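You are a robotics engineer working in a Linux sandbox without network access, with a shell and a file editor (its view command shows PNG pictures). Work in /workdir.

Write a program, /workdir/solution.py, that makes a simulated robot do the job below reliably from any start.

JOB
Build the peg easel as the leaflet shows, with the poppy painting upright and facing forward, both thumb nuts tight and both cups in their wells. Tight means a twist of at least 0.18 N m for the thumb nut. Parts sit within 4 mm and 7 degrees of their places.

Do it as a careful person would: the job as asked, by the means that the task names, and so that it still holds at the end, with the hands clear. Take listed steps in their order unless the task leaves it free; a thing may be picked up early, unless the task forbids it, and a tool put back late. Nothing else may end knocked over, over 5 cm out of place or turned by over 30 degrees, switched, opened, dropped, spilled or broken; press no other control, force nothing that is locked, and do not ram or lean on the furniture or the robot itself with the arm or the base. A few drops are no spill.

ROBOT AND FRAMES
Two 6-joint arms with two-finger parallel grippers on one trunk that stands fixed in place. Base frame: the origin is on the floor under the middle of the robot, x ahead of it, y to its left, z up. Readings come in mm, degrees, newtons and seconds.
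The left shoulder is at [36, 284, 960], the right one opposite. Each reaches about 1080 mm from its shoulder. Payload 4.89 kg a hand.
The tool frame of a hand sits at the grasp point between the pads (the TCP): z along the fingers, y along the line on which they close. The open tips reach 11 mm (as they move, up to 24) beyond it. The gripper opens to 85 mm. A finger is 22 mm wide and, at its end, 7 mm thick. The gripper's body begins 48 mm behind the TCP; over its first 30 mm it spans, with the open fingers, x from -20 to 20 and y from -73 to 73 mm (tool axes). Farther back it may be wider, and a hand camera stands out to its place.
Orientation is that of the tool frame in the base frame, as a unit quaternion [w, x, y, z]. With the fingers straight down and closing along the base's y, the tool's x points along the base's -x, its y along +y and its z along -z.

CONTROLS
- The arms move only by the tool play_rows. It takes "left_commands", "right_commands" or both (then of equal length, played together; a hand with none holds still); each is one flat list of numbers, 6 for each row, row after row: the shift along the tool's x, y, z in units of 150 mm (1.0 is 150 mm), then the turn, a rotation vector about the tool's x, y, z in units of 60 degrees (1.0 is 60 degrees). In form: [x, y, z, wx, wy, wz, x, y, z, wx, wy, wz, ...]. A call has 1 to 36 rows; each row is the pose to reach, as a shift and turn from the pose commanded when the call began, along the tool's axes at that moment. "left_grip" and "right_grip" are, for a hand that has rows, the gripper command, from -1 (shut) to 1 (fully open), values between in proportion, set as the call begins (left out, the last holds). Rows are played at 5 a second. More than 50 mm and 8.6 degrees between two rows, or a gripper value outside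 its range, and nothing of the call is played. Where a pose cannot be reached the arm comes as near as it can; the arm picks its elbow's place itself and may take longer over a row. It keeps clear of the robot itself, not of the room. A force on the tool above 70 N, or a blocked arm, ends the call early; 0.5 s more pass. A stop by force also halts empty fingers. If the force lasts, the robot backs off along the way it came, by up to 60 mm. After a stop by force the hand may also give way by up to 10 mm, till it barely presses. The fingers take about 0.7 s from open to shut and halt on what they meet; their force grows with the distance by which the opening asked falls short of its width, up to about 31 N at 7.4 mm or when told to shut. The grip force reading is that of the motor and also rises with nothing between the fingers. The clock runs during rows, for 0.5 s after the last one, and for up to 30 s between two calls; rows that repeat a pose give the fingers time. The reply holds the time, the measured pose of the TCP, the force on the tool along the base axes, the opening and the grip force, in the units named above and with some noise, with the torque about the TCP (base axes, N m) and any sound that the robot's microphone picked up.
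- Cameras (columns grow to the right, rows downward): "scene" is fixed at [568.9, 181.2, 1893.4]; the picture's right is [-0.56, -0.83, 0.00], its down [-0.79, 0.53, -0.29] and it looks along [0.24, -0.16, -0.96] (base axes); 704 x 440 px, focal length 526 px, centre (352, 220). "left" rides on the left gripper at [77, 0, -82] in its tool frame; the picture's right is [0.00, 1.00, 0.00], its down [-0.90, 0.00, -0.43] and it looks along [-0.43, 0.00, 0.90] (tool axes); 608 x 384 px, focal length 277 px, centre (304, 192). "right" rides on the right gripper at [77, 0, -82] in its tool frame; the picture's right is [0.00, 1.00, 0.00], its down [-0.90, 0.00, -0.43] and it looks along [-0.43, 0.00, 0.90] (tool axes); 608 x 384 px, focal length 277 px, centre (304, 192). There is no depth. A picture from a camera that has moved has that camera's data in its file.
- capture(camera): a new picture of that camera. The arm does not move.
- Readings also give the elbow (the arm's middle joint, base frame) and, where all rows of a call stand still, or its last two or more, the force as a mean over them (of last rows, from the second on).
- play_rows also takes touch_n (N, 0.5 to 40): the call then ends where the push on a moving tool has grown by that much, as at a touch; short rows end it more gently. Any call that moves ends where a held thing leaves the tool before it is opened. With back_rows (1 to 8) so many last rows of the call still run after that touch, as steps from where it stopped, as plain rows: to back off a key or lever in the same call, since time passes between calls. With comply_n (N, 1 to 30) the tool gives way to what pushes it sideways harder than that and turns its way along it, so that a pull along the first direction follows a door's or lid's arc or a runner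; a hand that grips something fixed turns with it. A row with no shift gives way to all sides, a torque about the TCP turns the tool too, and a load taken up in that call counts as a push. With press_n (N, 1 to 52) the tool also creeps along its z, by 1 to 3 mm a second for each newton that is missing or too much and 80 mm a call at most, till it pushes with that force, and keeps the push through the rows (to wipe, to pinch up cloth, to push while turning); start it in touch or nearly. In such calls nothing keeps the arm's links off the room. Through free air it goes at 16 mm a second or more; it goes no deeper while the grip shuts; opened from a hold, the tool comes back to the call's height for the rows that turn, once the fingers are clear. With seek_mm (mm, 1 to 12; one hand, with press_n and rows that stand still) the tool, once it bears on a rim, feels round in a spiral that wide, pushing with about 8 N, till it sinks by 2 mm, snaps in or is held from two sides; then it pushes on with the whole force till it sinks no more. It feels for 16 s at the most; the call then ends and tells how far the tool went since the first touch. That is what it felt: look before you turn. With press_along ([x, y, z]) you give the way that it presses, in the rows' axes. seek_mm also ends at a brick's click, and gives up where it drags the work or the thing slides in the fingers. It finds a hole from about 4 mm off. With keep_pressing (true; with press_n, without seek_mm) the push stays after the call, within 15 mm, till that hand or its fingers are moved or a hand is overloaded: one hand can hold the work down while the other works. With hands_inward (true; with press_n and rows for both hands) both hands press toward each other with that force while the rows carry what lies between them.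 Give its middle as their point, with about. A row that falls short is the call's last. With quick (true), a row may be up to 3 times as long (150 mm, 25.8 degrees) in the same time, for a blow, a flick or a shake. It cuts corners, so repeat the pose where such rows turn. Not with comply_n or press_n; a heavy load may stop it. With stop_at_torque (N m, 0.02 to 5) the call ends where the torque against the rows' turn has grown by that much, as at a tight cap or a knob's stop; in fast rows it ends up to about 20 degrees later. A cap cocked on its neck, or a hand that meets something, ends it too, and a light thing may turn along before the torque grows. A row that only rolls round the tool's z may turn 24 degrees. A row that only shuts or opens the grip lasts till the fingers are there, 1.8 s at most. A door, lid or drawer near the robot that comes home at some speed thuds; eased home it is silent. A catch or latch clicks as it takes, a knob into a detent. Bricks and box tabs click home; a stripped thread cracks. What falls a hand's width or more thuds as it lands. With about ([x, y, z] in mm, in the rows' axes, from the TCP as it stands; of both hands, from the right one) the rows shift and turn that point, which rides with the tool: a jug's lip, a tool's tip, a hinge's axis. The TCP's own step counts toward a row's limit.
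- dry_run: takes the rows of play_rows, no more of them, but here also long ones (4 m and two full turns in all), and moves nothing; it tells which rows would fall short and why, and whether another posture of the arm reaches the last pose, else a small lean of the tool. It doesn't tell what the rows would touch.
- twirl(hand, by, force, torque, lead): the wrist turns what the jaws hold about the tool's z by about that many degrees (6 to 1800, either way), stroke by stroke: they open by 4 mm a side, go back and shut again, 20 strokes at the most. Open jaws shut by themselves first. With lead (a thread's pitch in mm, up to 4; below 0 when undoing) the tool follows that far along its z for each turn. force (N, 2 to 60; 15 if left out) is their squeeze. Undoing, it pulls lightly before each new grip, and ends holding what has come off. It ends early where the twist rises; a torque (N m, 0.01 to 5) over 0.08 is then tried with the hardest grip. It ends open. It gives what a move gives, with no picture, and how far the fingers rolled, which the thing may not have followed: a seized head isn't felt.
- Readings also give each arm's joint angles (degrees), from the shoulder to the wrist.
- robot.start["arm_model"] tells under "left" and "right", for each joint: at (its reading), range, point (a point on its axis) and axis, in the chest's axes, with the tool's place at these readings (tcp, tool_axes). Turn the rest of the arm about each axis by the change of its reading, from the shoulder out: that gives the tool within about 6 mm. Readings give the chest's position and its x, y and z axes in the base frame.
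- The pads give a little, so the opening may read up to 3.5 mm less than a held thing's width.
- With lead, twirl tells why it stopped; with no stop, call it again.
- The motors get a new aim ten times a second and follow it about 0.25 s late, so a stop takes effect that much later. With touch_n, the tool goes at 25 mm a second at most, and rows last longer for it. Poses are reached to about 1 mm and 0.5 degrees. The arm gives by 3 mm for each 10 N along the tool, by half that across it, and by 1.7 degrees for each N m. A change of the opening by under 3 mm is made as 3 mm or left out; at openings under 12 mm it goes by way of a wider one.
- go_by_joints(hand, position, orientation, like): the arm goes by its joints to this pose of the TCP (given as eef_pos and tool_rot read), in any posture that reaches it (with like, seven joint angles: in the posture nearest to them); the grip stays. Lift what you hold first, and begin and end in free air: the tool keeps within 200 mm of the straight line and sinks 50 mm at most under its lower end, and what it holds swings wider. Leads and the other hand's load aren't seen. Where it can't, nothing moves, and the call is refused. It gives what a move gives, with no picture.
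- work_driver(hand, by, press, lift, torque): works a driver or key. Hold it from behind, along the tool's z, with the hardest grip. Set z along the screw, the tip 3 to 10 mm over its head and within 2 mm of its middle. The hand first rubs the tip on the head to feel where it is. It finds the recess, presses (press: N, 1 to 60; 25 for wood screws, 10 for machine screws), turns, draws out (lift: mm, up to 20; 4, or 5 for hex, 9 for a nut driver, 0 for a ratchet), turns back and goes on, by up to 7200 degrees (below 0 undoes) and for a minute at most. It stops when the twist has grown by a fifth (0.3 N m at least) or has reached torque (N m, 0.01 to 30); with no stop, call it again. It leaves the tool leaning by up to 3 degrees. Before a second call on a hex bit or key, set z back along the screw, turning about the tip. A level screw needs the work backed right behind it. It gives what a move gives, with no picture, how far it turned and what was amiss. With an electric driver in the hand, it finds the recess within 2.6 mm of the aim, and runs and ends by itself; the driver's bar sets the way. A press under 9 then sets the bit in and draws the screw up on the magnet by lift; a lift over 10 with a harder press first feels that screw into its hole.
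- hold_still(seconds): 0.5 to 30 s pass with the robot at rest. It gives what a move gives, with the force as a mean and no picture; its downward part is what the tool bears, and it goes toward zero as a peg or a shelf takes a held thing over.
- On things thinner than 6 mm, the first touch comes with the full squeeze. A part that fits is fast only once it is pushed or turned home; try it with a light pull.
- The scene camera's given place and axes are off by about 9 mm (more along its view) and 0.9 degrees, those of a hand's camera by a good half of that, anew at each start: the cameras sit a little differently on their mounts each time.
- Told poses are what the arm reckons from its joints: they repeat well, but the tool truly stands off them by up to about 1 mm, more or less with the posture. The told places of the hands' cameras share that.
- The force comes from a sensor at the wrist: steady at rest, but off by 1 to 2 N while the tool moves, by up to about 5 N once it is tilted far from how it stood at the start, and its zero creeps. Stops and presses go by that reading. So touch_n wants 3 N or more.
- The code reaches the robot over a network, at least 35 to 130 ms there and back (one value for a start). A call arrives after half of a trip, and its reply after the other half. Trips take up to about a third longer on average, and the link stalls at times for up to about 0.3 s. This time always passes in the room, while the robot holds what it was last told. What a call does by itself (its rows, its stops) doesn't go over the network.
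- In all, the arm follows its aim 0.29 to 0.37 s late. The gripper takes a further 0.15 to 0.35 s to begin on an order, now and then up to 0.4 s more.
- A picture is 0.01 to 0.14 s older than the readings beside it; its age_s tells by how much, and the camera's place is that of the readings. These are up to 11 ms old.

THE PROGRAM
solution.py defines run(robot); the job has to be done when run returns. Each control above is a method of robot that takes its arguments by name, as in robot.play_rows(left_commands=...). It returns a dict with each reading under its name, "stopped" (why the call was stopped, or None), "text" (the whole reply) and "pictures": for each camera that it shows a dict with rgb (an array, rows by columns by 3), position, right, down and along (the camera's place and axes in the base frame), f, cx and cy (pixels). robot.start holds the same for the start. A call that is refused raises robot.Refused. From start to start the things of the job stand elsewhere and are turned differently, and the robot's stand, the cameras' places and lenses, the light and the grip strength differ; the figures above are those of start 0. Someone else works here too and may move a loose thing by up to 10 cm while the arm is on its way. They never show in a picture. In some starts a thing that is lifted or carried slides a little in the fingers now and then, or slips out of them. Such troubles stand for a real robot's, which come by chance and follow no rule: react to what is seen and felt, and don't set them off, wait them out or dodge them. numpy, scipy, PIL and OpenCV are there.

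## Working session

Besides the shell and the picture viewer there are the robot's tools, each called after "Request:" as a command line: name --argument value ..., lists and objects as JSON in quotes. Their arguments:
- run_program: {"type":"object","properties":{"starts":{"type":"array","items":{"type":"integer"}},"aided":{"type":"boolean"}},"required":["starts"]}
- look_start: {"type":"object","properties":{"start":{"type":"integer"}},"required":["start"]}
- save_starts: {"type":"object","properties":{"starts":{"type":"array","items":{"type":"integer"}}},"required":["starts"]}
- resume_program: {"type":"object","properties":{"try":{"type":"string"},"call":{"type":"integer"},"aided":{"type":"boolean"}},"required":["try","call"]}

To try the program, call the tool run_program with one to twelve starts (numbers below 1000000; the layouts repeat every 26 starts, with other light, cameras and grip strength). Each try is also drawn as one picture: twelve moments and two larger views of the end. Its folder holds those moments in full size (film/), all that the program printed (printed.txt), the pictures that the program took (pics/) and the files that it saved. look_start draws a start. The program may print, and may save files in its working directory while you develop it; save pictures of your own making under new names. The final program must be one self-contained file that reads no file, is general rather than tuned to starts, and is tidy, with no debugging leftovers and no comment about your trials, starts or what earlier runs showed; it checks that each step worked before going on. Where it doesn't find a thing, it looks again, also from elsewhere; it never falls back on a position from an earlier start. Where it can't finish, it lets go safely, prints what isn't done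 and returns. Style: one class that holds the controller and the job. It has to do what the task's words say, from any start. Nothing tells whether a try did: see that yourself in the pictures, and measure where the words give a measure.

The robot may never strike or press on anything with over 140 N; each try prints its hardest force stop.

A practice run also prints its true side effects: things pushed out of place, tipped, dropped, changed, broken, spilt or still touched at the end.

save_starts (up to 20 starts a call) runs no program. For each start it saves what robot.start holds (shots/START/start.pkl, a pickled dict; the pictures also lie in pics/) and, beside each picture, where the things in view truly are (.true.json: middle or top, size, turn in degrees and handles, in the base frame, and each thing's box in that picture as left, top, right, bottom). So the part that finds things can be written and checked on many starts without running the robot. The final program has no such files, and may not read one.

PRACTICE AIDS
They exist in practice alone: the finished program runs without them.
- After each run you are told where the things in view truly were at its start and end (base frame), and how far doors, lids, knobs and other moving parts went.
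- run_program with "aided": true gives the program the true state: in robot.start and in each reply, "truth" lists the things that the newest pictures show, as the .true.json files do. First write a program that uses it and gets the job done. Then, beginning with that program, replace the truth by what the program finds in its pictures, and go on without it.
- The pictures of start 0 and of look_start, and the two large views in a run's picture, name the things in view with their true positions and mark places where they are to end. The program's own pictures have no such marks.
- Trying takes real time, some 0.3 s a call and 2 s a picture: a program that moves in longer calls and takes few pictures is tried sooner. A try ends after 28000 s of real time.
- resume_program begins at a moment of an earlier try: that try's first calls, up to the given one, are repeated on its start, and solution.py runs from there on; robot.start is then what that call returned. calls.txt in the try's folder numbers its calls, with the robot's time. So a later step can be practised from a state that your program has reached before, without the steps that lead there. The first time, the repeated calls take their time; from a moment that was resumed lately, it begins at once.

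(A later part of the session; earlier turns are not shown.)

```bash
cd /workdir; cat src/40_find.py src/50_look.py
```

```text
    # ------------------------------------------------------------ finding things

    def new_thing(self, model, pose):
        return Record(model=model, pose=pose, grip=None, seat=None, tries=0)

    def all_of(self, model):
        return [thing for thing in self.things if thing.model is model]

    def is_held(self, thing):
        return any(thing is held for held in self.held.values())

    def middle(self, thing):
        return carry(self.where(thing), thing.model.middle)

    def from_above(self, picture, name, grid, height):
        """A layer of a picture as seen from straight above at this height, and how well it is seen."""
        lens = self.lens(picture)
        points = np.dstack([*grid, np.full(grid[0].shape, height)])
        pixels, depth = project(picture, lens, points)
        size = np.array(picture.rgb.shape[1::-1])
        u, v = np.int32(np.clip(pixels, 0, size - 1)).transpose(2, 0, 1)
        known = (depth > 30) & ((pixels > 2) & (pixels < size - 3)).all(-1)
        for mask in ("fingers", "backdrop") if name == "metal" else ("fingers",):
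            known &= self.layer(picture, mask)[v, u] == 0
        weight = known * np.clip((lens[2, 3] - height) / length(points - lens[:3, 3]) - 0.45, 0, 0.4)
        return sample(cv2.GaussianBlur(self.layer(picture, name), (0, 0), 0.8), pixels), np.float32(weight)

    def grid(self, window, cell):
        (x0, y0), (x1, y1) = window
        return np.meshgrid(np.arange(x0, x1, cell), np.arange(y0, y1, cell), indexing="ij")

    def slopes_from_above(self, pictures, colour, grid, height):
        """The mean direction of the edges at a height; doubled angles for colours of no fixed contrast."""
        total, weights = 0, 0.15
        for picture in pictures:
            image, weight = self.from_above(picture, colour, grid, height)
            slope = np.gradient(cv2.GaussianBlur(image, (0, 0), 0.7))
            slope = slope[0] + 1j * slope[1]
            slope /= np.abs(slope) + 10
            total = total + (slope ** 2 if colour == "canvas" else -slope) * weight
            weights = weights + weight
        return np.complex64(total / weights)

    def outline_guesses(self, model, rest, pictures, window, count):
        """Poses at which a model's outline from above suits the pictures."""
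        cell = 3.0
        pad = int(model.radius / cell) + 3
        grid = self.grid(np.array(window) + [[-pad * cell], [pad * cell]], cell)
        points, _, out, kinds = outline(model, carry(inverse(rest), [0, 0, 9000]), 1e5)
        points, out = carry(rest, points), unit(out @ rest[:3, :3].T * [1, 1, 0])
        keep = (kinds > 0) & (length(out) > 0.5) & (points[:, 2] > 3)
        keep &= (kinds == 2) | (np.arange(len(kinds)) % 3 == 0)
        spots, normals = (a[keep, 0] + 1j * a[keep, 1] for a in (points, out))
        floor = self.table.height + (0 if model is BASE or model is BOARD else 4)
        levels = floor + 8 * np.round(points[keep, 2] / 8 + 0.01)
        slopes = {level: self.slopes_from_above(pictures, model.colour, grid, level) for level in set(levels)}
        rows, columns = np.array(grid[0].shape) - 2 * pad
        power = 2 if model.colour == "canvas" else 1
        found = []
        for yaw in range(0, 360, 3):
            rotation = np.exp(1j * np.radians(yaw))
            score = np.zeros((rows, columns), np.complex64)
            for spot, normal, level in zip(spots * rotation / cell, (normals * rotation) ** -power, levels):
                i, j = round(spot.real) + pad, round(spot.imag) + pad
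                score += slopes[level][i:i + rows, j:j + columns] * np.complex64(normal)
            score = np.ascontiguousarray(score.real)
            cells = np.argwhere(score >= cv2.dilate(score, np.ones((7, 7), np.uint8)))
            for i, j in cells[np.argsort(-score[tuple(cells.T)])[:4 * count]]:
                found.append((score[i, j], grid[0][i + pad, j + pad], grid[1][i + pad, j + pad], yaw))
        chosen = []
        for _, x, y, yaw in sorted(found, reverse=True)[:60 * count]:
            pose = shift(x, y, floor) @ turn("z", yaw) @ rest
            same = [c for c in chosen if length(carry(c, model.middle) - carry(pose, model.middle)) < 15]
            if len(chosen) < count and len(same) < 3 and all(apart(pose, c)[1] > 50 for c in same):
                if not self.crowded(self.new_thing(model, pose)):
                    chosen.append(pose)
        return chosen

    def rays(self, pictures, thing):
        """Sight lines through a thing and its surroundings, with how much of the thing's colour each one shows."""
        model = thing.model
        disc = np.indices((27, 27, 1)).reshape(3, -1).T / 13 - [1, 1, 0]
        disc = disc[length(disc) <= 1] * (model.radius + 5)
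        rows = [np.zeros((0, 8))]
        for view, picture in enumerate(pictures):
            lens, pose = self.lens(picture), self.pose_in(picture, thing)
            middle = carry(pose, model.middle)
            points = carry(frame(middle, middle - lens[:3, 3], lens[:3, 1]), disc)
            points = points[self.in_sight(picture, points + 6 * unit(lens[:3, 3] - points), thing, border=1)]
            if model is CUP and len(points):
                points = points[self.shown_at(picture, "backdrop", points) < 0.5]
            if len(points) > 40 and length(middle - lens[:3, 3]) < 460:
                tints = np.clip(self.shown_at(picture, model.colour, points), 0, 1)
                since = self.where(thing) @ inverse(pose)
                eyes = np.tile(np.r_[carry(since, lens[:3, 3]), view], (len(points), 1))
                rows.append(np.c_[carry(since, points), eyes, tints])
        rows = np.vstack(rows)
        return Record(points=rows[:, :3], eyes=rows[:, 3:6], views=rows[:, 6], tints=rows[:, 7])

    def covered(self, rays, model, pose):
        """Which sight lines would show the colour of a model at pose."""
        back = inverse(pose)
        ends, eyes = carry(back, 2 * rays.points - rays.eyes), carry(back, rays.eyes)
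        if model is CUP:
            return gleaming(ends, eyes, back[:3, 2])
        return np.any([hidden(ends, eyes, place, half + 0.5, True) for place, half in model.rods], axis=0)

    def overlap(self, rays, model, pose):
        """How well the silhouettes of a model at pose and its colour cover each other, from 0 to 1."""
        covered = self.covered(rays, model, pose)
        return covered @ rays.tints / (np.maximum(covered, rays.tints).sum() + 10)

    def centred(self, rays, model, pose):
        """The pose shifted so that the model's silhouettes are centred on the patches of its colour."""
        covered, stiffness, pull = self.covered(rays, model, pose), np.eye(3), np.zeros(3)
        for view in np.unique(rays.views):
            seen, meant = rays.tints * (rays.views == view), covered * (rays.views == view)
            if min(seen.sum(), meant.sum()) > 5:
                sight = unit(seen @ (rays.points - rays.eyes))
                across = seen.sum() * (np.eye(3) - np.outer(sight, sight))
                stiffness += across
                pull += across @ ((seen / seen.sum() - meant / meant.sum()) @ rays.points)
        return shift(*np.linalg.solve(stiffness, pull)) @ pose

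    def spots(self, colour, pictures, window, count):
        """Points at which the pictures agree on a patch of a colour; on the easel they may lie at any height."""
        grid = self.grid(window, 3.0)
        on_easel = length(np.dstack(grid) - self.base.pose[:2, 3]) < 140
        tallest = self.cloud(self.base)[:, 2].max() + 20 if on_easel.any() else 0
        heights, votes = np.arange(self.table.height + 12, max(tallest, self.table.height + 60), 21), []
        for level, height in enumerate(heights):
            views = [self.from_above(picture, colour, grid, height) for picture in pictures]
            vote = sum(image * weight for image, weight in views) / (0.2 + sum(weight for _, weight in views))
            votes.append(blobs(cv2.GaussianBlur(vote, (0, 0), 1.8), 10) * (on_easel | (level < 3)))
        score = np.max(votes, axis=0)
        cells = np.argwhere((score >= cv2.dilate(score, np.ones((15, 15), np.uint8))) & (score > 0.05))
        return [np.array([grid[0][i, j], grid[1][i, j], heights[np.argmax([vote[i, j] for vote in votes])]])
                for i, j in cells[np.argsort(-score[tuple(cells.T)])[:count]]]

    def spot_guesses(self, model, pictures, window, count):
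        """Poses at which a small coloured part covers spots of its colour."""
        axes = [turn("z", a) @ turn("y", b) for b, step in ((0, 360), (180, 360), (90, 20), (45, 30), (135, 45))
                for a in range(0, 360, step)]
        into, out, poses = shift(*model.middle), shift(*-model.middle), []
        for spot in self.spots(model.colour, pictures, window, count):
            start = shift(*spot) @ shift(z=-13 * (model is CUP)) @ out
            for _ in range(3):
                rays = self.rays(pictures, self.new_thing(model, start))
                start = self.centred(rays, model, start)
            tries = [self.centred(rays, model, self.centred(rays, model, start @ into @ axis @ out)) for axis in axes]
            poses += [pose for pose in tries[:1] if self.overlap(rays, model, pose) > 0.5]
            for pose in sorted(tries, key=lambda pose: -self.overlap(rays, model, pose))[:4 + 4 * (model is CUP)]:
                best = self.overlap(rays, model, pose)
                for size in np.linspace(1, 0.2, 60 if best > 0.3 else 0):
                    other = pose @ into @ twist(self.random.normal(size=6) * size * [1, 1, 1, 8, 8, 0]) @ out
                    share = self.overlap(rays, model, other)
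                    if share > best:
                        best, pose = share, other
                if best > 0.3:
                    poses.append(pose)
        return poses

    def crowded(self, thing):
        """Whether a thing would lie inside another one."""
        model = thing.model
        points, bulk = carry(thing.pose, 0.8 * model.cloud + 0.2 * model.middle), model.solids[0][0][:3, 3]
        others = [t for t in self.things if t is not thing and (t.model is BOARD) == (model is BOARD)
                  and {t.model.name, model.name} != {PEG.name, BLOCK.name}]
        if any(t.model is model and length(carry(self.where(t), bulk) - carry(thing.pose, bulk)) < 13 for t in others):
            return True
        depth = np.min([distances(points, self.where(t) @ place, half, is_rod)
                        for t in others for place, half, is_rod in t.model.solids] + [np.ones(len(points))], axis=0)
        return (depth < 0).mean() > 0.3 or depth.min() < -6

    def colours_at(self, pictures, thing, points):
        """The colours of those points of a thing that the pictures show."""
        colours = [np.zeros((0, 3))]
        for picture in pictures:
            pose, lens = self.pose_in(picture, thing), self.lens(picture)
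            world = carry(pose, points)
            seen = self.in_sight(picture, world, thing)
            seen &= ~np.any([hidden(points, carry(inverse(pose), lens[:3, 3]), *s) for s in thing.model.solids], axis=0)
            if seen.any():
                colours.append(self.shown_at(picture, "colours", world[seen]))
        return np.vstack(colours)

    def likeness(self, pictures, thing):
        """How well the pictures bear out a thing's pose, from 0 to 1, by its edges and its colours."""
        model = thing.model
        share = self.agreement(pictures, thing)[0]
        if model is PAINTING:
            front, back = (self.colours_at(pictures, thing, np.array(list(product(range(-75, 76, 15), [y], (22, 32)))))
                           @ [0, 1, -1.35] > 0 for y in (-8, 8))
            return share * (0.5 + front.sum() + (~back).sum()) / (1 + len(front) + len(back))
        if model.round and not (model is CUP and self.is_held(thing)):
            pose = self.where(thing)
            overturned = model is CUP and pose[2, 2] < -0.6
            return 0.4 * share + 0.6 * self.overlap(self.rays(pictures, thing), model, pose) - 0.04 * overturned
        return share

    def enough(self, model):
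        """The likeness from which a thing counts as seen; it sinks with each search in vain."""
        return (1 - 0.07 * self.doubt) * model.enough

    def settle(self, pictures, thing, rough=False, drifts=()):
        """Fits the pose of a thing that rests somewhere, and tells its likeness."""
        lean = 20 if thing.model.round else 0.05 if thing.model is BASE or thing.model is BOARD else 3
        rise, before = 0.5 if thing.model is BASE or thing.model is BOARD else 4, self.where(thing)
        self.fit(pictures, [self.freedom(thing, [6, 6, rise, lean, lean, max(lean, 4)]), *drifts],
                 (5, 4, 3, 2, 1.5) if rough else (3, 2, 1.5), slack=5 if rough else 0)
        if thing.model.round and thing.seat is None:
            thing.pose = frame(thing.pose[:3, 3], thing.pose[:3, 2], before[:3, 1])
        return self.likeness(pictures, thing)

    def unstick(self, pictures, thing, likeness):
        """Fits a thing again in case it has caught on the wrong edges: turned over if its ends look alike, and
        from poses nearby if it just falls short."""
        model, start, starts = thing.model, thing.pose, []
        if model is CUP or model is NUT:
            starts += [start @ shift(z=2 * model.middle[2] + extra) @ DOWN for extra in (0, 5)[:1 + (model is NUT)]]
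        if 0.7 * model.enough < likeness < model.enough + 0.05:
            starts += [shift(*hop) @ start for hop in ring(5, 6)[0]]
        tries = [(likeness, 0, start)]
        for thing.pose in starts:
            tries.append((self.settle(pictures, thing), -len(tries), thing.pose))
        likeness, _, thing.pose = max(tries)
        return likeness

    def search(self, model, pictures, window, rests, count=5):
        """Candidates for things of a model, with their likeness, the best first."""
        if model.round:
            poses = self.spot_guesses(model, pictures, window, count)
        else:
            poses = [pose for rest in rests for pose in self.outline_guesses(model, rest, pictures, window, count)]
        things = [self.new_thing(model, pose) for pose in poses]
        found = [[self.settle(pictures, thing, rough=not model.round), thing] for thing in things]
        for rank, pair in enumerate(sorted(found, key=lambda pair: -pair[0])):
            if rank < 3 or model.round and pair[0] > model.enough:
                pair[0] = self.unstick(pictures, pair[1], pair[0])
        return sorted((pair for pair in found if self.is_on_table(pair[1])), key=lambda pair: -pair[0])

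    def is_on_table(self, thing):
        lowest = carry(thing.pose, thing.model.cloud)[:, 2].min()
        return lowest > self.table.height - 4 and self.middle(thing)[0] > (self.table.near or 0) - 2

    # ------------------------------------------------------------ looking

    def survey(self, jitter):
        """Pictures of the whole table from both hands."""
        views = [(800, 440, 330, -10, 8), (840, 280, 300, -80, 5), (830, 40, 320, -70, -12),
                 (810, 60, 320, 0, 0), (820, 90, 290, 100, 8), (800, 300, 320, 70, 12)]
        pictures = []
        for side, sign in SIDES.items():
            if self.held[side]:
                continue
            self.park_other(side)
            for view in views:
                x, y, distance, yaw, pitch = view + jitter * self.random.normal(size=5) * [30, 40, 15, 15, 5]
                pose = turn("z", yaw * sign) @ turn("y", pitch) @ DOWN
                pose = shift(*[x, y * sign, self.table.height] - carry(pose @ LENS, [0, -36, distance + 10])) @ pose
                if self.route(side, pose) is not None:
                    self.travel(side, pose, gap=85)
                    pictures.append(self.capture(side))
        return pictures

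    def calibrate(self, pictures, things, reaches, slack=0):
        """Fits how the cameras sit on the hands together with the poses of things."""
        unknowns = [self.unknown(self.mount, side, [5, 5, 6, 0.6, 0.6, 0.6]) for side in SIDES]
        for thing in things:
            flat = thing.model is BASE or thing.model is BOARD
            unknowns.append(self.freedom(thing, [10, 10, 0.05, 0.05, 0.05, 5] if flat else [3, 3, 2, 2, 2, 2]))
        self.fit(pictures, unknowns, reaches, slack)

    def find_base(self, pictures):
        """Finds the base, and with it roughly how the cameras sit on the hands."""
        for pose in self.outline_guesses(BASE, BASE.rests[0], pictures, self.window(), 3):
            base, self.mount = self.new_thing(BASE, pose), {side: EYE for side in SIDES}
            self.calibrate(pictures, [base], (4, 4, 3, 2, 1.5, 1.5), slack=14)
            if self.likeness(pictures, base) > self.enough(BASE):
                self.base, self.things = base, [base]
                return

    def sharpen(self, pictures):
        """Calibrates the cameras on all large things that are known, and then takes out each picture's own drift."""
        things, drifts = [t for t in self.things if t.model.colour in ("wood", "board")], self.drifts(pictures)
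        self.calibrate(pictures, things, (3, 2, 1.5))
        self.fit(pictures, drifts, (3, 2, 1.5), also=things)

    def find_edges(self, pictures):
        """Finds the table's near edge, and the foot of the leaflet behind the boards."""
        boards = np.mean([board.pose[0, 3] for board in self.all_of(BOARD)])
        grid = self.grid(((boards - 290, -500), (boards - 165, 500)), 2.0)
        edges = self.slopes_from_above(pictures, "canvas", grid, self.table.height).real.mean(1)
        self.table.near, self.table.far = grid[0][np.argmax(edges), 0], boards + 170

    def window(self, beyond=0):
        """The corners of the part of the table on which things are looked for."""
        near, far = self.table.near or 600, self.table.far or 1060
        return np.array([(near, -590 - beyond), (far + beyond, 590 + beyond)])

    def find_all(self, model, count, pictures):
        """Adds things of a model to the known ones, till there are count of them."""
        rests = model.rests if self.doubt else model.rests[:1]
        for likeness, thing in self.search(model, pictures, self.window(), rests, 3 + 2 * count + self.doubt):
            if likeness > self.enough(model) and len(self.all_of(model)) < count and not self.crowded(thing):
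                self.things.append(thing)
        if model is BOARD and len(self.all_of(model)) == count:
            self.sharpen(pictures)
            self.find_edges(pictures)

    def take_stock(self):
        """Finds the table's edge and every part, looking again from other places for what is missing."""
        pictures = self.survey(jitter=False)
        self.trim_cameras(pictures)
        self.balance_cameras(pictures)
        for self.doubt in range(4):
            if self.doubt:
                pictures += self.survey(jitter=True)
            if self.base:
                self.sharpen(pictures)
            else:
                self.find_base(pictures)
            for model, count in STOCK:
                if self.base and len(self.all_of(model)) < count:
                    self.find_all(model, count, pictures)
            missing = [model.name for model, count in STOCK if len(self.all_of(model)) < count]
            if not missing:
                break
        else:
            raise Setback("not found: " + ", ".join(missing))
        self.sharpen(pictures)
        self.things.append(self.new_thing(RACK, self.all_of(PAINTING)[0].pose))

    def vantage(self, side, points, distance, slants, taken=(), without=None, coming=()):
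        """A tool pose within easy reach that shows the points well, from another side than the eyes taken.

        It keeps clear of the poses that the other tool is coming to.
        """
        centre, other = points.mean(0), np.vstack([self.other_arm(side, pose) for pose in [None, *coming]])
        balls = self.body(OTHER[side], self.aim[OTHER[side]], self.gap(OTHER[side]))
        things = [(t.model, self.where(t)) for t in self.things if t is not without]
        rolls = np.array([turn("z", roll) for roll in range(0, 360, 30)])
        poses, costs = [], []
        for slant, azimuth in product({*slants, min(slants) - 15}, range(0, 360, 20)):
            ray = shift(*centre) @ turn("z", azimuth) @ turn("y", 180 - slant)
            alike = sum(max(0, 1 - angle(-ray[:3, 2], before - centre) / 60) for before in taken)
            for scale in (1, 1.25, 1.6):
                hid = 1 - self.unblocked(carry(ray, [0, 0, -scale * distance]), points, balls, things).mean()
                poses += list(ray @ rolls @ shift(0, 0.12 * scale * distance, -scale * distance) @ inverse(LENS))
                costs += [5 * hid + 4 * alike + 3 * (scale - 1) + 0.7 * (slant not in slants)] * len(rolls)
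        joints, spare = self.solve_joints(side, poses)
        effort = length((joints - self.solve_joints(side, self.aim[side])[0]) * [1, 1, 0.6, 0.6, 0.6, 0.3])
        order = [k for k in np.argsort(costs + effort / 100) if spare[k] > 10]
        clear = (poses[k] for k in order if self.free_room(side, poses[k], other, 85) > 14)
        return next((pose for pose in islice(clear, 6) if self.route(side, pose) is not None), None)

    def look_at(self, side, points, distance, count, slants=(20, 35), without=None):
        """Up to count pictures of the points from different sides."""
        pictures = []
        for _ in range(count):
            taken = [picture.told[:3, 3] for picture in pictures]
            pose = self.vantage(side, points, distance, slants, taken, without)
            if pose is None:
                self.park_other(side)
                pose = self.vantage(side, points, distance, slants, taken, without)
            if pose is None and not pictures and self.park(side):
                pose = self.vantage(side, points, distance, slants, taken, without)
            if pose is not None:
                self.travel(side, pose, gap=85)
                pictures.append(self.capture(side))
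        return pictures

    def loose(self):
        return [t for t in self.things if t.seat is None and t.model.grasps and not self.is_held(t)]

    def is_gone(self, pictures, thing):
        """Whether the pictures show a thing's place well, and the thing is not there."""
        shown = sum(self.in_sight(p, carry(thing.pose, thing.model.cloud), thing).mean() for p in pictures
                    if length(p.told[:3, 3] - self.middle(thing)) < 380)
        if shown < 1.3 or self.likeness(pictures, thing) > 0.8 * thing.model.enough:
            return False
        before = thing.pose
        if self.settle(pictures, thing, rough=True) > thing.model.enough:
            return False
        thing.pose = before
        return True

    def lose(self, thing):
        """Books a thing as fallen to the table, to be looked for."""
        thing.pose, thing.seat = shift(*self.middle(thing)[:2], self.table.height) @ thing.model.rests[0], None
        self.lost.append(thing)

    def free_hand(self, thing):
        """The empty hand that is nearest to a thing."""
        empty = [side for side in SIDES if not self.held[side]]
        return max(empty, key=lambda side: SIDES[side] * (self.middle(thing)[1] - 1))

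    def candidates(self, thing, pictures, window, count):
        """Where in the window a known thing may be instead: pairs of likeness and pose, the best first."""
        everything, family = self.things, self.family(thing)
        self.things = [t for t in everything if not any(t is member for member in family)]
        try:
            found = self.search(thing.model, pictures, window, thing.model.rests, count) if pictures else []
            return [(likeness, t.pose) for likeness, t in found if not self.crowded(t)]
        finally:
            self.things = everything

    def find_again(self, thing):
        """Looks for a thing that is missed, round its place and then all over the table; tells whether it has moved."""
        model, centre = thing.model, np.r_[self.middle(thing)[:2], self.table.height + 10]
        side, distance = self.free_hand(thing), 330 if len(self.family(thing)) == 1 else 470
        around = centre + np.vstack([ring(70, 8)[0], ring(130, 8)[0]])
        pictures = []
        for reach in (150, 1000, 1000):
            if reach < 1000:
                pictures += self.look_at(side, around, distance, 3, (10, 25), thing)
            else:
                pictures += self.survey(jitter=len(pictures) > 3)
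            window = np.clip([centre[:2] - reach, centre[:2] + reach], *self.window(90))
            for likeness, pose in self.candidates(thing, pictures, window, 5):
                if likeness > self.enough(model):
                    thing.pose = pose
                    return length((self.middle(thing) - centre)[:2]) > 8
        raise Setback(f"the {model.name} cannot be found")

    def inspect(self, thing, side):
        """Measures a loose thing from close by, and follows up whatever is seen to have been moved."""
        model = thing.model
        for _ in range(3):
            pictures = self.look_at(side, carry(thing.pose, model.cloud[::3]), 165 + 0.7 * model.radius,
                                    3 if model.round else 2, without=thing)
            others = [t for t in self.loose() if t is not thing and self.is_gone(pictures, t)]
            best = self.unstick(pictures, thing, self.settle(pictures, thing, rough=True))
            if model.round and best < 0.8:
                window = self.middle(thing)[:2] + [[-30, -30], [30, 30]]
                for likeness, pose in self.candidates(thing, pictures, window, 2):
                    if likeness > best:
                        best, thing.pose = likeness, pose
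            moved = [self.find_again(other) for other in others + [thing] * int(best < self.enough(model))]
            if best >= self.enough(model) and not any(moved):
                return pictures
        raise Setback(f"the {model.name} cannot be made out")
```

```bash
cd /workdir; cat src/60_plan.py src/70_hand.py
```

```text
    # ------------------------------------------------------------ choosing grasps

    def strain(self, side, poses, gap, without=(), brush=0.0):
        """The cost of the tool passing through poses: low with room and reach to spare, infinite without.

        After setbacks the costs are shaken, so that another way gets its turn.
        """
        joints, spare = self.solve_joints(side, poses)
        if spare.min() < 3 or np.abs(np.diff(joints, axis=0)).max() > 60:
            return np.inf
        least = 40.0
        for pose in poses:
            balls = self.body(side, pose, gap)
            balls[:, 3] += 4 * (balls[:, 3] > 12)
            least = min(least, self.room(balls, without, ground=6) + brush)
            if least < 1.2:
                return np.inf
        roll, shake = np.abs(joints[:, 5]).max(), self.doubt * self.random.random()
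        return 8 / least + 20 / (spare.min() + 5) + roll / 400 + max(roll - 155, 0) / 8 + shake

    def can_shut(self, side, tool, width, thing):
        """Whether the fingers get to a thing of this width without taking another one that lies between them."""
        return self.room_among(self.body(side, tool, width), [thing] + self.all_of(BOARD)) > -0.5

    def pick_options(self, side, thing, pose):
        """For each grasp that can take the thing at pose: its cost, the thing's pose as a twin, and the opening."""
        options, family = {}, self.family(thing)
        if thing.model.round and abs(pose[2, 2]) < 0.99:
            pose = frame(pose[:3, 3], pose[:3, 2], np.cross(UP, pose[:3, 2]))
        for index, grasp in enumerate(thing.model.grasps):
            tools = [(pose @ twin, pose @ twin @ grasp.pose) for twin in thing.model.twins]
            tools = [pair for pair in tools if pair[1][2, 2] < -0.5 and abs(pair[1][2, 1]) < 0.8]
            for place, tool in tools:
                path = [tool, tool @ shift(z=-20), tool @ shift(z=-60), shift(z=40) @ tool]
                for margin, brush, extra in ((14, 0, 0), (7, 0, 1), (6, 2.5, 6)):
                    cost = extra + 2 * (1 + tool[2, 2]) + 2 * abs(tool[2, 1]) + grasp.cost
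                    if cost < options.get(index, [np.inf])[0]:
                        cost += self.strain(side, path, grasp.width + margin, family[:1], brush)
                        if cost < options.get(index, [np.inf])[0] and self.can_shut(side, tool, grasp.width, thing):
                            options[index] = (cost, place, grasp.width + margin)
        return options

    def seat_of(self, task, twin, height=0.0):
        """A part's pose on the base, height mm short of its seat, as the uprights that take it really stand."""
        pose = shift(*-height * task.way) @ task.seat @ twin
        hosts = [t for t in self.all_of(UPRIGHT) if t.seat is not None and np.sign(t.seat[0, 3]) in task.hosts]
        if not hosts:
            return pose
        top = UPRIGHT.cloud[UPRIGHT.cloud[:, 2] > 170]
        meant, real = (np.vstack([carry(getattr(t, key), top) for t in hosts]) for key in ("meant", "seat"))
        rotation = Rotation.align_vectors(real - real.mean(0), meant - meant.mean(0))[0]
        return shift(*real.mean(0)) @ spin(rotation.as_rotvec(degrees=True)) @ shift(*-meant.mean(0)) @ pose

    def approach(self, task, twin, grip, height):
        """The tool pose that holds a part height mm short of its seat."""
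        return self.base.pose @ self.seat_of(task, twin, height) @ inverse(grip)

    def stop_short(self, task, grip, width):
        """How far from its seat a part comes to a stop: a nut at its thread, a peg where the fingertips would touch."""
        if task.model is not PEG:
            return THREAD_LENGTH * (task.model is NUT)
        corners = carry(inverse(grip), [[x, 0, tip(width)] for x in (-11, 11)])
        return max(0.0, 2 - corners[:, 2].min())

    def seat_option(self, side, thing, task, grip, width, brush=0.0):
        """The cost of mounting a part that is held with this grip, and the twin of its seat that is easiest."""
        short = self.stop_short(task, grip, width)
        heights = np.linspace(short * (task.model is PEG), task.entry + 25, 3 + int(task.entry / 40))
        best = (np.inf, None)
        if short > 13 or task.model is NUT and angle(grip[:3, 2], -UP) > 8:
            return best
        for twin in task.model.twins:
            path = [self.approach(task, twin, grip, height) for height in heights]
            if path[0][2, 2] < 0.1:
                cost = self.strain(side, [path[0] @ shift(z=-45)] + path, width + 10, [thing], brush)
                best = min(best, (cost, twin), key=lambda option: option[0])
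        return best

    def seat_costs(self, thing, task):
        return {side: [self.seat_option(side, thing, task, inverse(grasp.pose), grasp.width)[0]
                       for grasp in thing.model.grasps] for side in SIDES}

    def choose(self, thing, pose, follow_costs):
        """The cheapest way to take a thing at pose, given what each grasp costs afterwards; None if there is none."""
        plans = [Record(cost=cost + follow_costs[side][index], side=side, grasp=thing.model.grasps[index], pose=place,
                        opening=opening)
                 for side in SIDES if min(follow_costs[side]) < np.inf
                 for index, (cost, place, opening) in self.pick_options(side, thing, pose).items()]
        return min((plan for plan in plans if plan.cost < np.inf), key=lambda plan: plan.cost, default=None)

    def free_places(self, thing, rest, toward):
        """Poses in which a thing would rest clear of everything else; roomy ones with y near toward come first."""
        model, places, boards = thing.model, [], self.all_of(BOARD)
        window = (self.table.near + 50, -495), (self.table.near + 300, 500)
        for (x, y), yaw in product(np.dstack(self.grid(window, 45)).reshape(-1, 2),
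                                   range(0, 360, 360 if model.round and abs(rest[2, 2]) > 0.99 else 45)):
            pose = shift(x, y, self.table.height) @ turn("z", yaw) @ rest
            points = carry(pose, model.cloud[::2])
            over = np.min([(np.abs(carry(inverse(b.pose), points)[:, :2]) - [150, 130]).max(1) for b in boards], 0)
            if points[:, 0].min() > self.table.near + 25 and (over.min() > 6 or over.max() < -12):
                lift = BOARD_THICKNESS * (over.max() < 0)
                room = min(self.room_among(dots(points + lift * UP), [thing] + boards, 40),
                           distances(points, self.site, FOOTPRINT).min())
                if room > 12:
                    remote = abs(x - self.table.near - 110) + 0.6 * abs(y - toward)
                    places.append((remote / 10 - room, len(places), shift(z=lift) @ pose))
        return [place[2] for place in sorted(places)]

    def choose_detour(self, thing, seat_costs):
        """The cheapest way to take a thing and lay it anew that leads on to a grasp that can mount it, or None."""
        def options(pose):
            return {(side, k): option for side in SIDES for k, option in self.pick_options(side, thing, pose).items()}

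        now, places = options(thing.pose), {}
        later = {(side, k): cost for side in SIDES for k, cost in enumerate(seat_costs[side])}
        stops = [options(place) for rest in thing.model.lays for toward in (thing.pose[1, 3], 0) if now
                 for place in self.free_places(thing, rest, toward)[:24]]
        for stop in 3 * stops:
            onward = min((cost + later[key] for key, (cost, _, _) in stop.items()), default=np.inf) + 5
            for key, (cost, place, _) in stop.items():
                if cost + onward < later[key]:
                    later[key], places[key] = cost + onward, place
        plans = [Record(cost=cost + later[side, k], side=side, grasp=thing.model.grasps[k], pose=pose, opening=opening,
                        place=places[side, k])
                 for (side, k), (cost, pose, opening) in now.items() if (side, k) in places]
        return min(plans, key=lambda plan: plan.cost, default=None)

    def choose_drag(self, thing):
        """A way to draw a hemmed-in thing out with the fingertips on its top; None if there is none."""
        model, boards = thing.model, self.all_of(BOARD)
        place, half, is_rod = model.solids[0]
        points, bulk = carry(thing.pose, model.cloud) + 3 * UP, carry(thing.pose, place[:3, 3])
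        top = bulk + 99 * UP * crossing(bulk[None], bulk + 99 * UP, thing.pose @ place, half, is_rod)[1]
        least, moves = min(self.room_among(dots(points), [thing]), 2) - 0.5, []
        for move in np.vstack([ring(distance, 16)[0] for distance in (20, 35, 55)]):
            way = np.vstack([points + share * move for share in (0.25, 0.5, 0.75, 1)])
            if self.room_among(dots(way), [thing]) > least and (bulk + move)[0] > self.table.near + 40:
                room = self.room_among(dots(points + move), [thing] + boards, 60)
                moves.append((length(move) / 8 - room - 3 * self.doubt * self.random.random(), len(moves), move))
        plans, gap = [], 22 * (model is CUP and thing.pose[2, 2] > 0.6)
        for _, _, move in sorted(moves)[:10]:
            is_free = any(self.pick_options(side, thing, shift(*move) @ thing.pose) for side in SIDES)
            for side, yaw, tilt in product(SIDES, range(0, 360, 30), (0, 25, -25)):
                tool = shift(*top + 0.2 * abs(tilt) * UP) @ turn("z", yaw) @ turn("y", 180 + tilt) @ shift(z=-tip(gap))
                path = [tool @ shift(z=-50), tool, shift(*move) @ tool, shift(*move) @ tool @ shift(z=-50)]
                cost = self.strain(side, path, gap, [thing]) + abs(tilt) / 10 + 10 * (not is_free)
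                plans.append(Record(cost=cost, side=side, tool=tool, move=move, gap=gap))
            if min(plan.cost for plan in plans) < 10:
                break
        return min((plan for plan in plans if plan.cost < np.inf), key=lambda plan: plan.cost, default=None)

    def base_at(self, pose):
        """Points of the base, and of what is built on it, if it stood at pose."""
        return dots(carry(pose @ inverse(self.base.pose), self.cloud(self.base)))

    def choose_carry(self, goal):
        """A hand, a grasp and a low way by which the base gets to goal; None if there is none."""
        base, plans = self.base, []
        family = self.family(base)
        rotation = untwist(inverse(base.pose) @ goal)[5]
        ways = []
        for yaw in (rotation, rotation - 360 * np.sign(rotation))[:1 + (abs(rotation) > 150)]:
            for lift, early in product((14, 28, 48), (1, 0.5, 2)):
                steps = np.linspace(0, 1, 6 + int(abs(yaw) / 8))
                way = [shift(*(goal - base.pose)[:3, 3] * t ** early + lift * UP) @ base.pose @ turn("z", yaw * t)
                       for t in steps]
                if min(self.room(self.base_at(pose), family) for pose in way) > 6:
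                    ways += [way + [goal]] * int(self.room_among(self.base_at(goal), family) > 1)
                    break
        for side, way in product(SIDES, ways):
            for index, (cost, _, opening) in self.pick_options(side, base, base.pose).items():
                grasp = BASE.grasps[index]
                path = [pose @ grasp.pose for pose in way] + [goal @ grasp.pose @ shift(z=-60)]
                start, base.pose = base.pose, goal
                cost += self.strain(side, path[-3:], opening, family[:1])
                base.pose = start
                cost += self.strain(side, path, opening, family)
                plans.append(Record(cost=cost, side=side, grasp=grasp, pose=base.pose, opening=opening, way=way))
        return min((plan for plan in plans if plan.cost < np.inf), key=lambda plan: plan.cost, default=None)

    # ------------------------------------------------------------ taking and setting down

    def still_holds(self, side):
        thing = self.held[side]
        return bool(thing) and max(thing.width - 6, 1) < self.gap(side) < thing.width + 4

    def check_hold(self, side):
        if not self.still_holds(side):
            raise Setback(f"the {self.held[side].model.name} has left the fingers")

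    def shows_depth(self, thing, pictures):
        """Whether the pictures tell how far a held thing is from its hand's camera; a cup mirrors too much for that."""
        return len(pictures) > 1 and thing.model is not CUP

    def grip_freedom(self, thing, pictures):
        free = self.shows_depth(thing, pictures) or not thing.model.round
        return self.freedom(thing, [3, 0.4, 2 if free else 0.15, 0.7, 5 if free else 1.5, 0.7], SIGHT)

    def fit_grip(self, side, pictures):
        """Fits how a thing sits in the fingers; the hand's own picture is the first."""
        thing = self.held[side]
        start, tries, deep = thing.grip, [], self.shows_depth(thing, pictures)
        trials = [(depth, 0) for depth in (0, 3, -3, 6, -6)] if deep else [(0, 0), (0, 8)]
        for attempt in range(len(trials) + 12):
            if attempt < len(trials):
                slide, slack = shift(z=trials[attempt][0]), trials[attempt][1]
            elif max(tries)[0] < thing.model.enough:
                slide = twist(self.random.normal(size=6) * [4, 0, 3 * deep, 0, 8, 0])
            else:
                break
            thing.grip = SIGHT @ slide @ inverse(SIGHT) @ start
            self.fit(pictures, [self.grip_freedom(thing, pictures)], (5, 3, 2, 1.5), slack)
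            tries.append((self.likeness(pictures, thing), attempt, thing.grip))
        likeness, _, thing.grip = max(tries)
        thing.pose = self.aim[side] @ thing.grip
        return likeness

    def measure_grip(self, side):
        self.check_hold(side)
        return self.fit_grip(side, [self.capture(side)])

    def grasp(self, thing, plan, pictures):
        """Closes the fingers on a loose thing, after a last look that it is still there."""
        side, grasp = plan.side, plan.grasp
        thing.pose, thing.tries = plan.pose, thing.tries + 1
        if self.arm_room(side, [plan.pose @ grasp.pose]) < 90:
            self.park_other(side)
        self.travel(side, plan.pose @ grasp.pose @ shift(z=-60), gap=plan.opening)
        pictures = [self.capture(side)] + pictures
        self.settle(pictures, thing, drifts=self.drifts(pictures))
        if self.likeness(pictures[:1], thing) < (0.85 - 0.1 * self.doubt) * thing.model.enough:
            raise Setback(f"the {thing.model.name} is no longer where it was")
        tool = self.where(thing) @ grasp.pose
        self.line(side, tool @ shift(z=-26))
        self.line(side, tool, step=5, touch_n=6)
        if apart(self.tool(side), tool)[0] > 4 + self.doubt:
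            self.line(side, tool @ shift(z=-60))
            raise Setback(f"the fingers met something on their way to the {thing.model.name}")
        short = (inverse(self.aim[side]) @ tool)[2, 3]
        self.set_gap(side, 0)
        thing.grip, thing.width, self.held[side] = shift(z=short) @ inverse(grasp.pose), grasp.width, thing
        if not self.still_holds(side):
            self.draw_back(side, plan.opening)
            raise Setback(f"the fingers missed the {thing.model.name}")
        thing.pose, thing.seat, thing.tries = self.aim[side] @ thing.grip, None, 0

    def take(self, thing, plan, pictures):
        self.grasp(thing, plan, pictures)
        self.line(plan.side, shift(z=40) @ self.aim[plan.side], step=12)
        self.measure_grip(plan.side)

    def draw_back(self, side, opening):
        """Opens the fingers and draws them back."""
        self.held[side] = None
        if self.gap(side) < opening - 3:
            self.play(side, [self.aim[side]] * 5, min(opening, 85))
        if apart(self.tool(side), self.aim[side])[0] > 1.5:
            self.aim[side] = self.tool(side)
        for back in (50, 30):
            if self.solve_joints(side, self.aim[side] @ shift(z=-back))[1] > 0:
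                self.line(side, self.aim[side] @ shift(z=-back), step=12)
                break

    def set_down(self, side, place):
        """Lowers what a hand holds onto place till it touches, and lets go."""
        thing = self.held[side]
        self.line(side, shift(z=6) @ place @ inverse(thing.grip), step=12)
        self.line(side, shift(z=-3) @ place @ inverse(thing.grip), step=2, touch_n=4)
        self.draw_back(side, thing.width + 12)
        thing.pose = place

    def move_base(self, goal):
        """Lifts the base a little and carries it to goal, in two goes if it is far; tells whether there was a way."""
        base = self.base
        for _ in range(6):
            pictures = self.inspect(base, self.free_hand(base))
            distance, turned = apart(base.pose, goal)
            if distance < 10 and turned < 4:
                return True
            if self.room_among(self.base_at(goal), self.family(base)) < 2:
                return False
            stops = [goal] + [goal @ turn("z", yaw) for yaw in (90, -90, 180) if distance > 15]
            plan = next(filter(None, map(self.choose_carry, stops)), None)
            if plan is None:
                return False
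            self.park_other(plan.side)
            self.grasp(base, plan, pictures)
            self.line(plan.side, plan.way[0] @ inverse(base.grip), step=8)
            if self.play(plan.side, [pose @ inverse(base.grip) for pose in plan.way[1:-1]]):
                raise Setback("the base was stopped on its way")
            self.set_down(plan.side, plan.way[-1])
        raise Setback("the base does not stay at its place")

    def make_room(self):
        """Lays the loose thing elsewhere that is nearest to the base or to its site."""
        balls = np.vstack([self.base_at(self.base.pose), self.base_at(self.site)])
        thing = min((t for t in self.loose() if t is not self.base),
                    key=lambda t: self.room_among(balls, [other for other in self.things if other is not t], 500))
        pictures = self.inspect(thing, self.free_hand(thing))
        plan = self.choose(thing, thing.pose, {side: [0] * len(thing.model.grasps) for side in SIDES})
        if plan is None:
            return self.drag(thing)
        self.take(thing, plan, pictures)
        self.put_away(plan.side)

    def lay_down(self, side, place):
        thing = self.held[side]
        self.travel(side, shift(z=40) @ place @ inverse(thing.grip))
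        self.measure_grip(side)
        self.set_down(side, place)

    def put_away(self, side):
        """Lays what a hand holds at a free place: as it lies best, or else as it hangs."""
        thing = self.held[side]
        model = thing.model
        for rest in (model.rests[0], resting(DOWN @ thing.grip, model.cloud, model.middle)):
            places = self.free_places(thing, rest, thing.pose[1, 3])[:100]
            for place, twin in product(places, model.twins[::3] if model.round else model.twins):
                tool = place @ twin @ inverse(thing.grip)
                path = [tool, tool @ shift(z=-50), shift(z=40) @ tool]
                if tool[2, 2] < -0.5 and self.strain(side, path, thing.width + 12, [thing]) < np.inf:
                    return self.lay_down(side, place @ twin)
        raise Setback(f"there is no place to lay the {model.name}")

    def drag(self, thing):
        """Draws a thing that no grasp can take to where there is more room."""
        plan = self.choose_drag(thing)
        if plan is None:
            raise Setback(f"no grasp can take the {thing.model.name}")
        side, tool = plan.side, plan.tool
        self.park_other(side)
        self.travel(side, tool @ shift(z=-50), gap=plan.gap)
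        self.line(side, shift(z=10) @ tool)
        if self.line(side, shift(z=-5) @ tool, step=2, touch_n=3):
            shares = np.linspace(0, 1, int(length(plan.move) / 3))
            rows = [shift(*share * plan.move) @ self.aim[side] for share in shares]
            self.play(side, rows, press_n=4, press_along=(-tool[2, :3]).tolist())
            thing.pose = shift(*plan.move) @ thing.pose
        self.line(side, shift(z=10) @ self.aim[side], step=5)
        self.line(side, self.aim[side] @ shift(z=-40))

    def fetch(self, task):
        """Takes a part for task in a grasp that can mount it, and gives the hand.

        If need be the part is first laid down anew, or drawn to another place where grasps keep failing.
        """
        for _ in range(6):
            things = [t for t in self.loose() if t.model is task.model]
            costs = self.seat_costs(things[0], task)
            plans = [self.choose(t, t.pose, costs) for t in things]
            thing, plan = min(zip(things, plans), key=lambda pair: pair[1].cost if pair[1] else np.inf)
            pictures = self.inspect(thing, plan.side if plan else self.free_hand(thing))
            if thing.tries > 2 and thing.model is not PAINTING:
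                thing.tries = 0
                self.drag(thing)
                continue
            costs = self.seat_costs(thing, task)
            plan = self.choose(thing, thing.pose, costs)
            if plan:
                self.take(thing, plan, pictures)
                return plan.side
            plan = self.choose_detour(thing, costs)
            if plan:
                self.take(thing, plan, pictures)
                self.lay_down(plan.side, plan.place)
            else:
                self.drag(thing)
        raise Setback(f"the {task.model.name} cannot be brought into a fit grasp")
```

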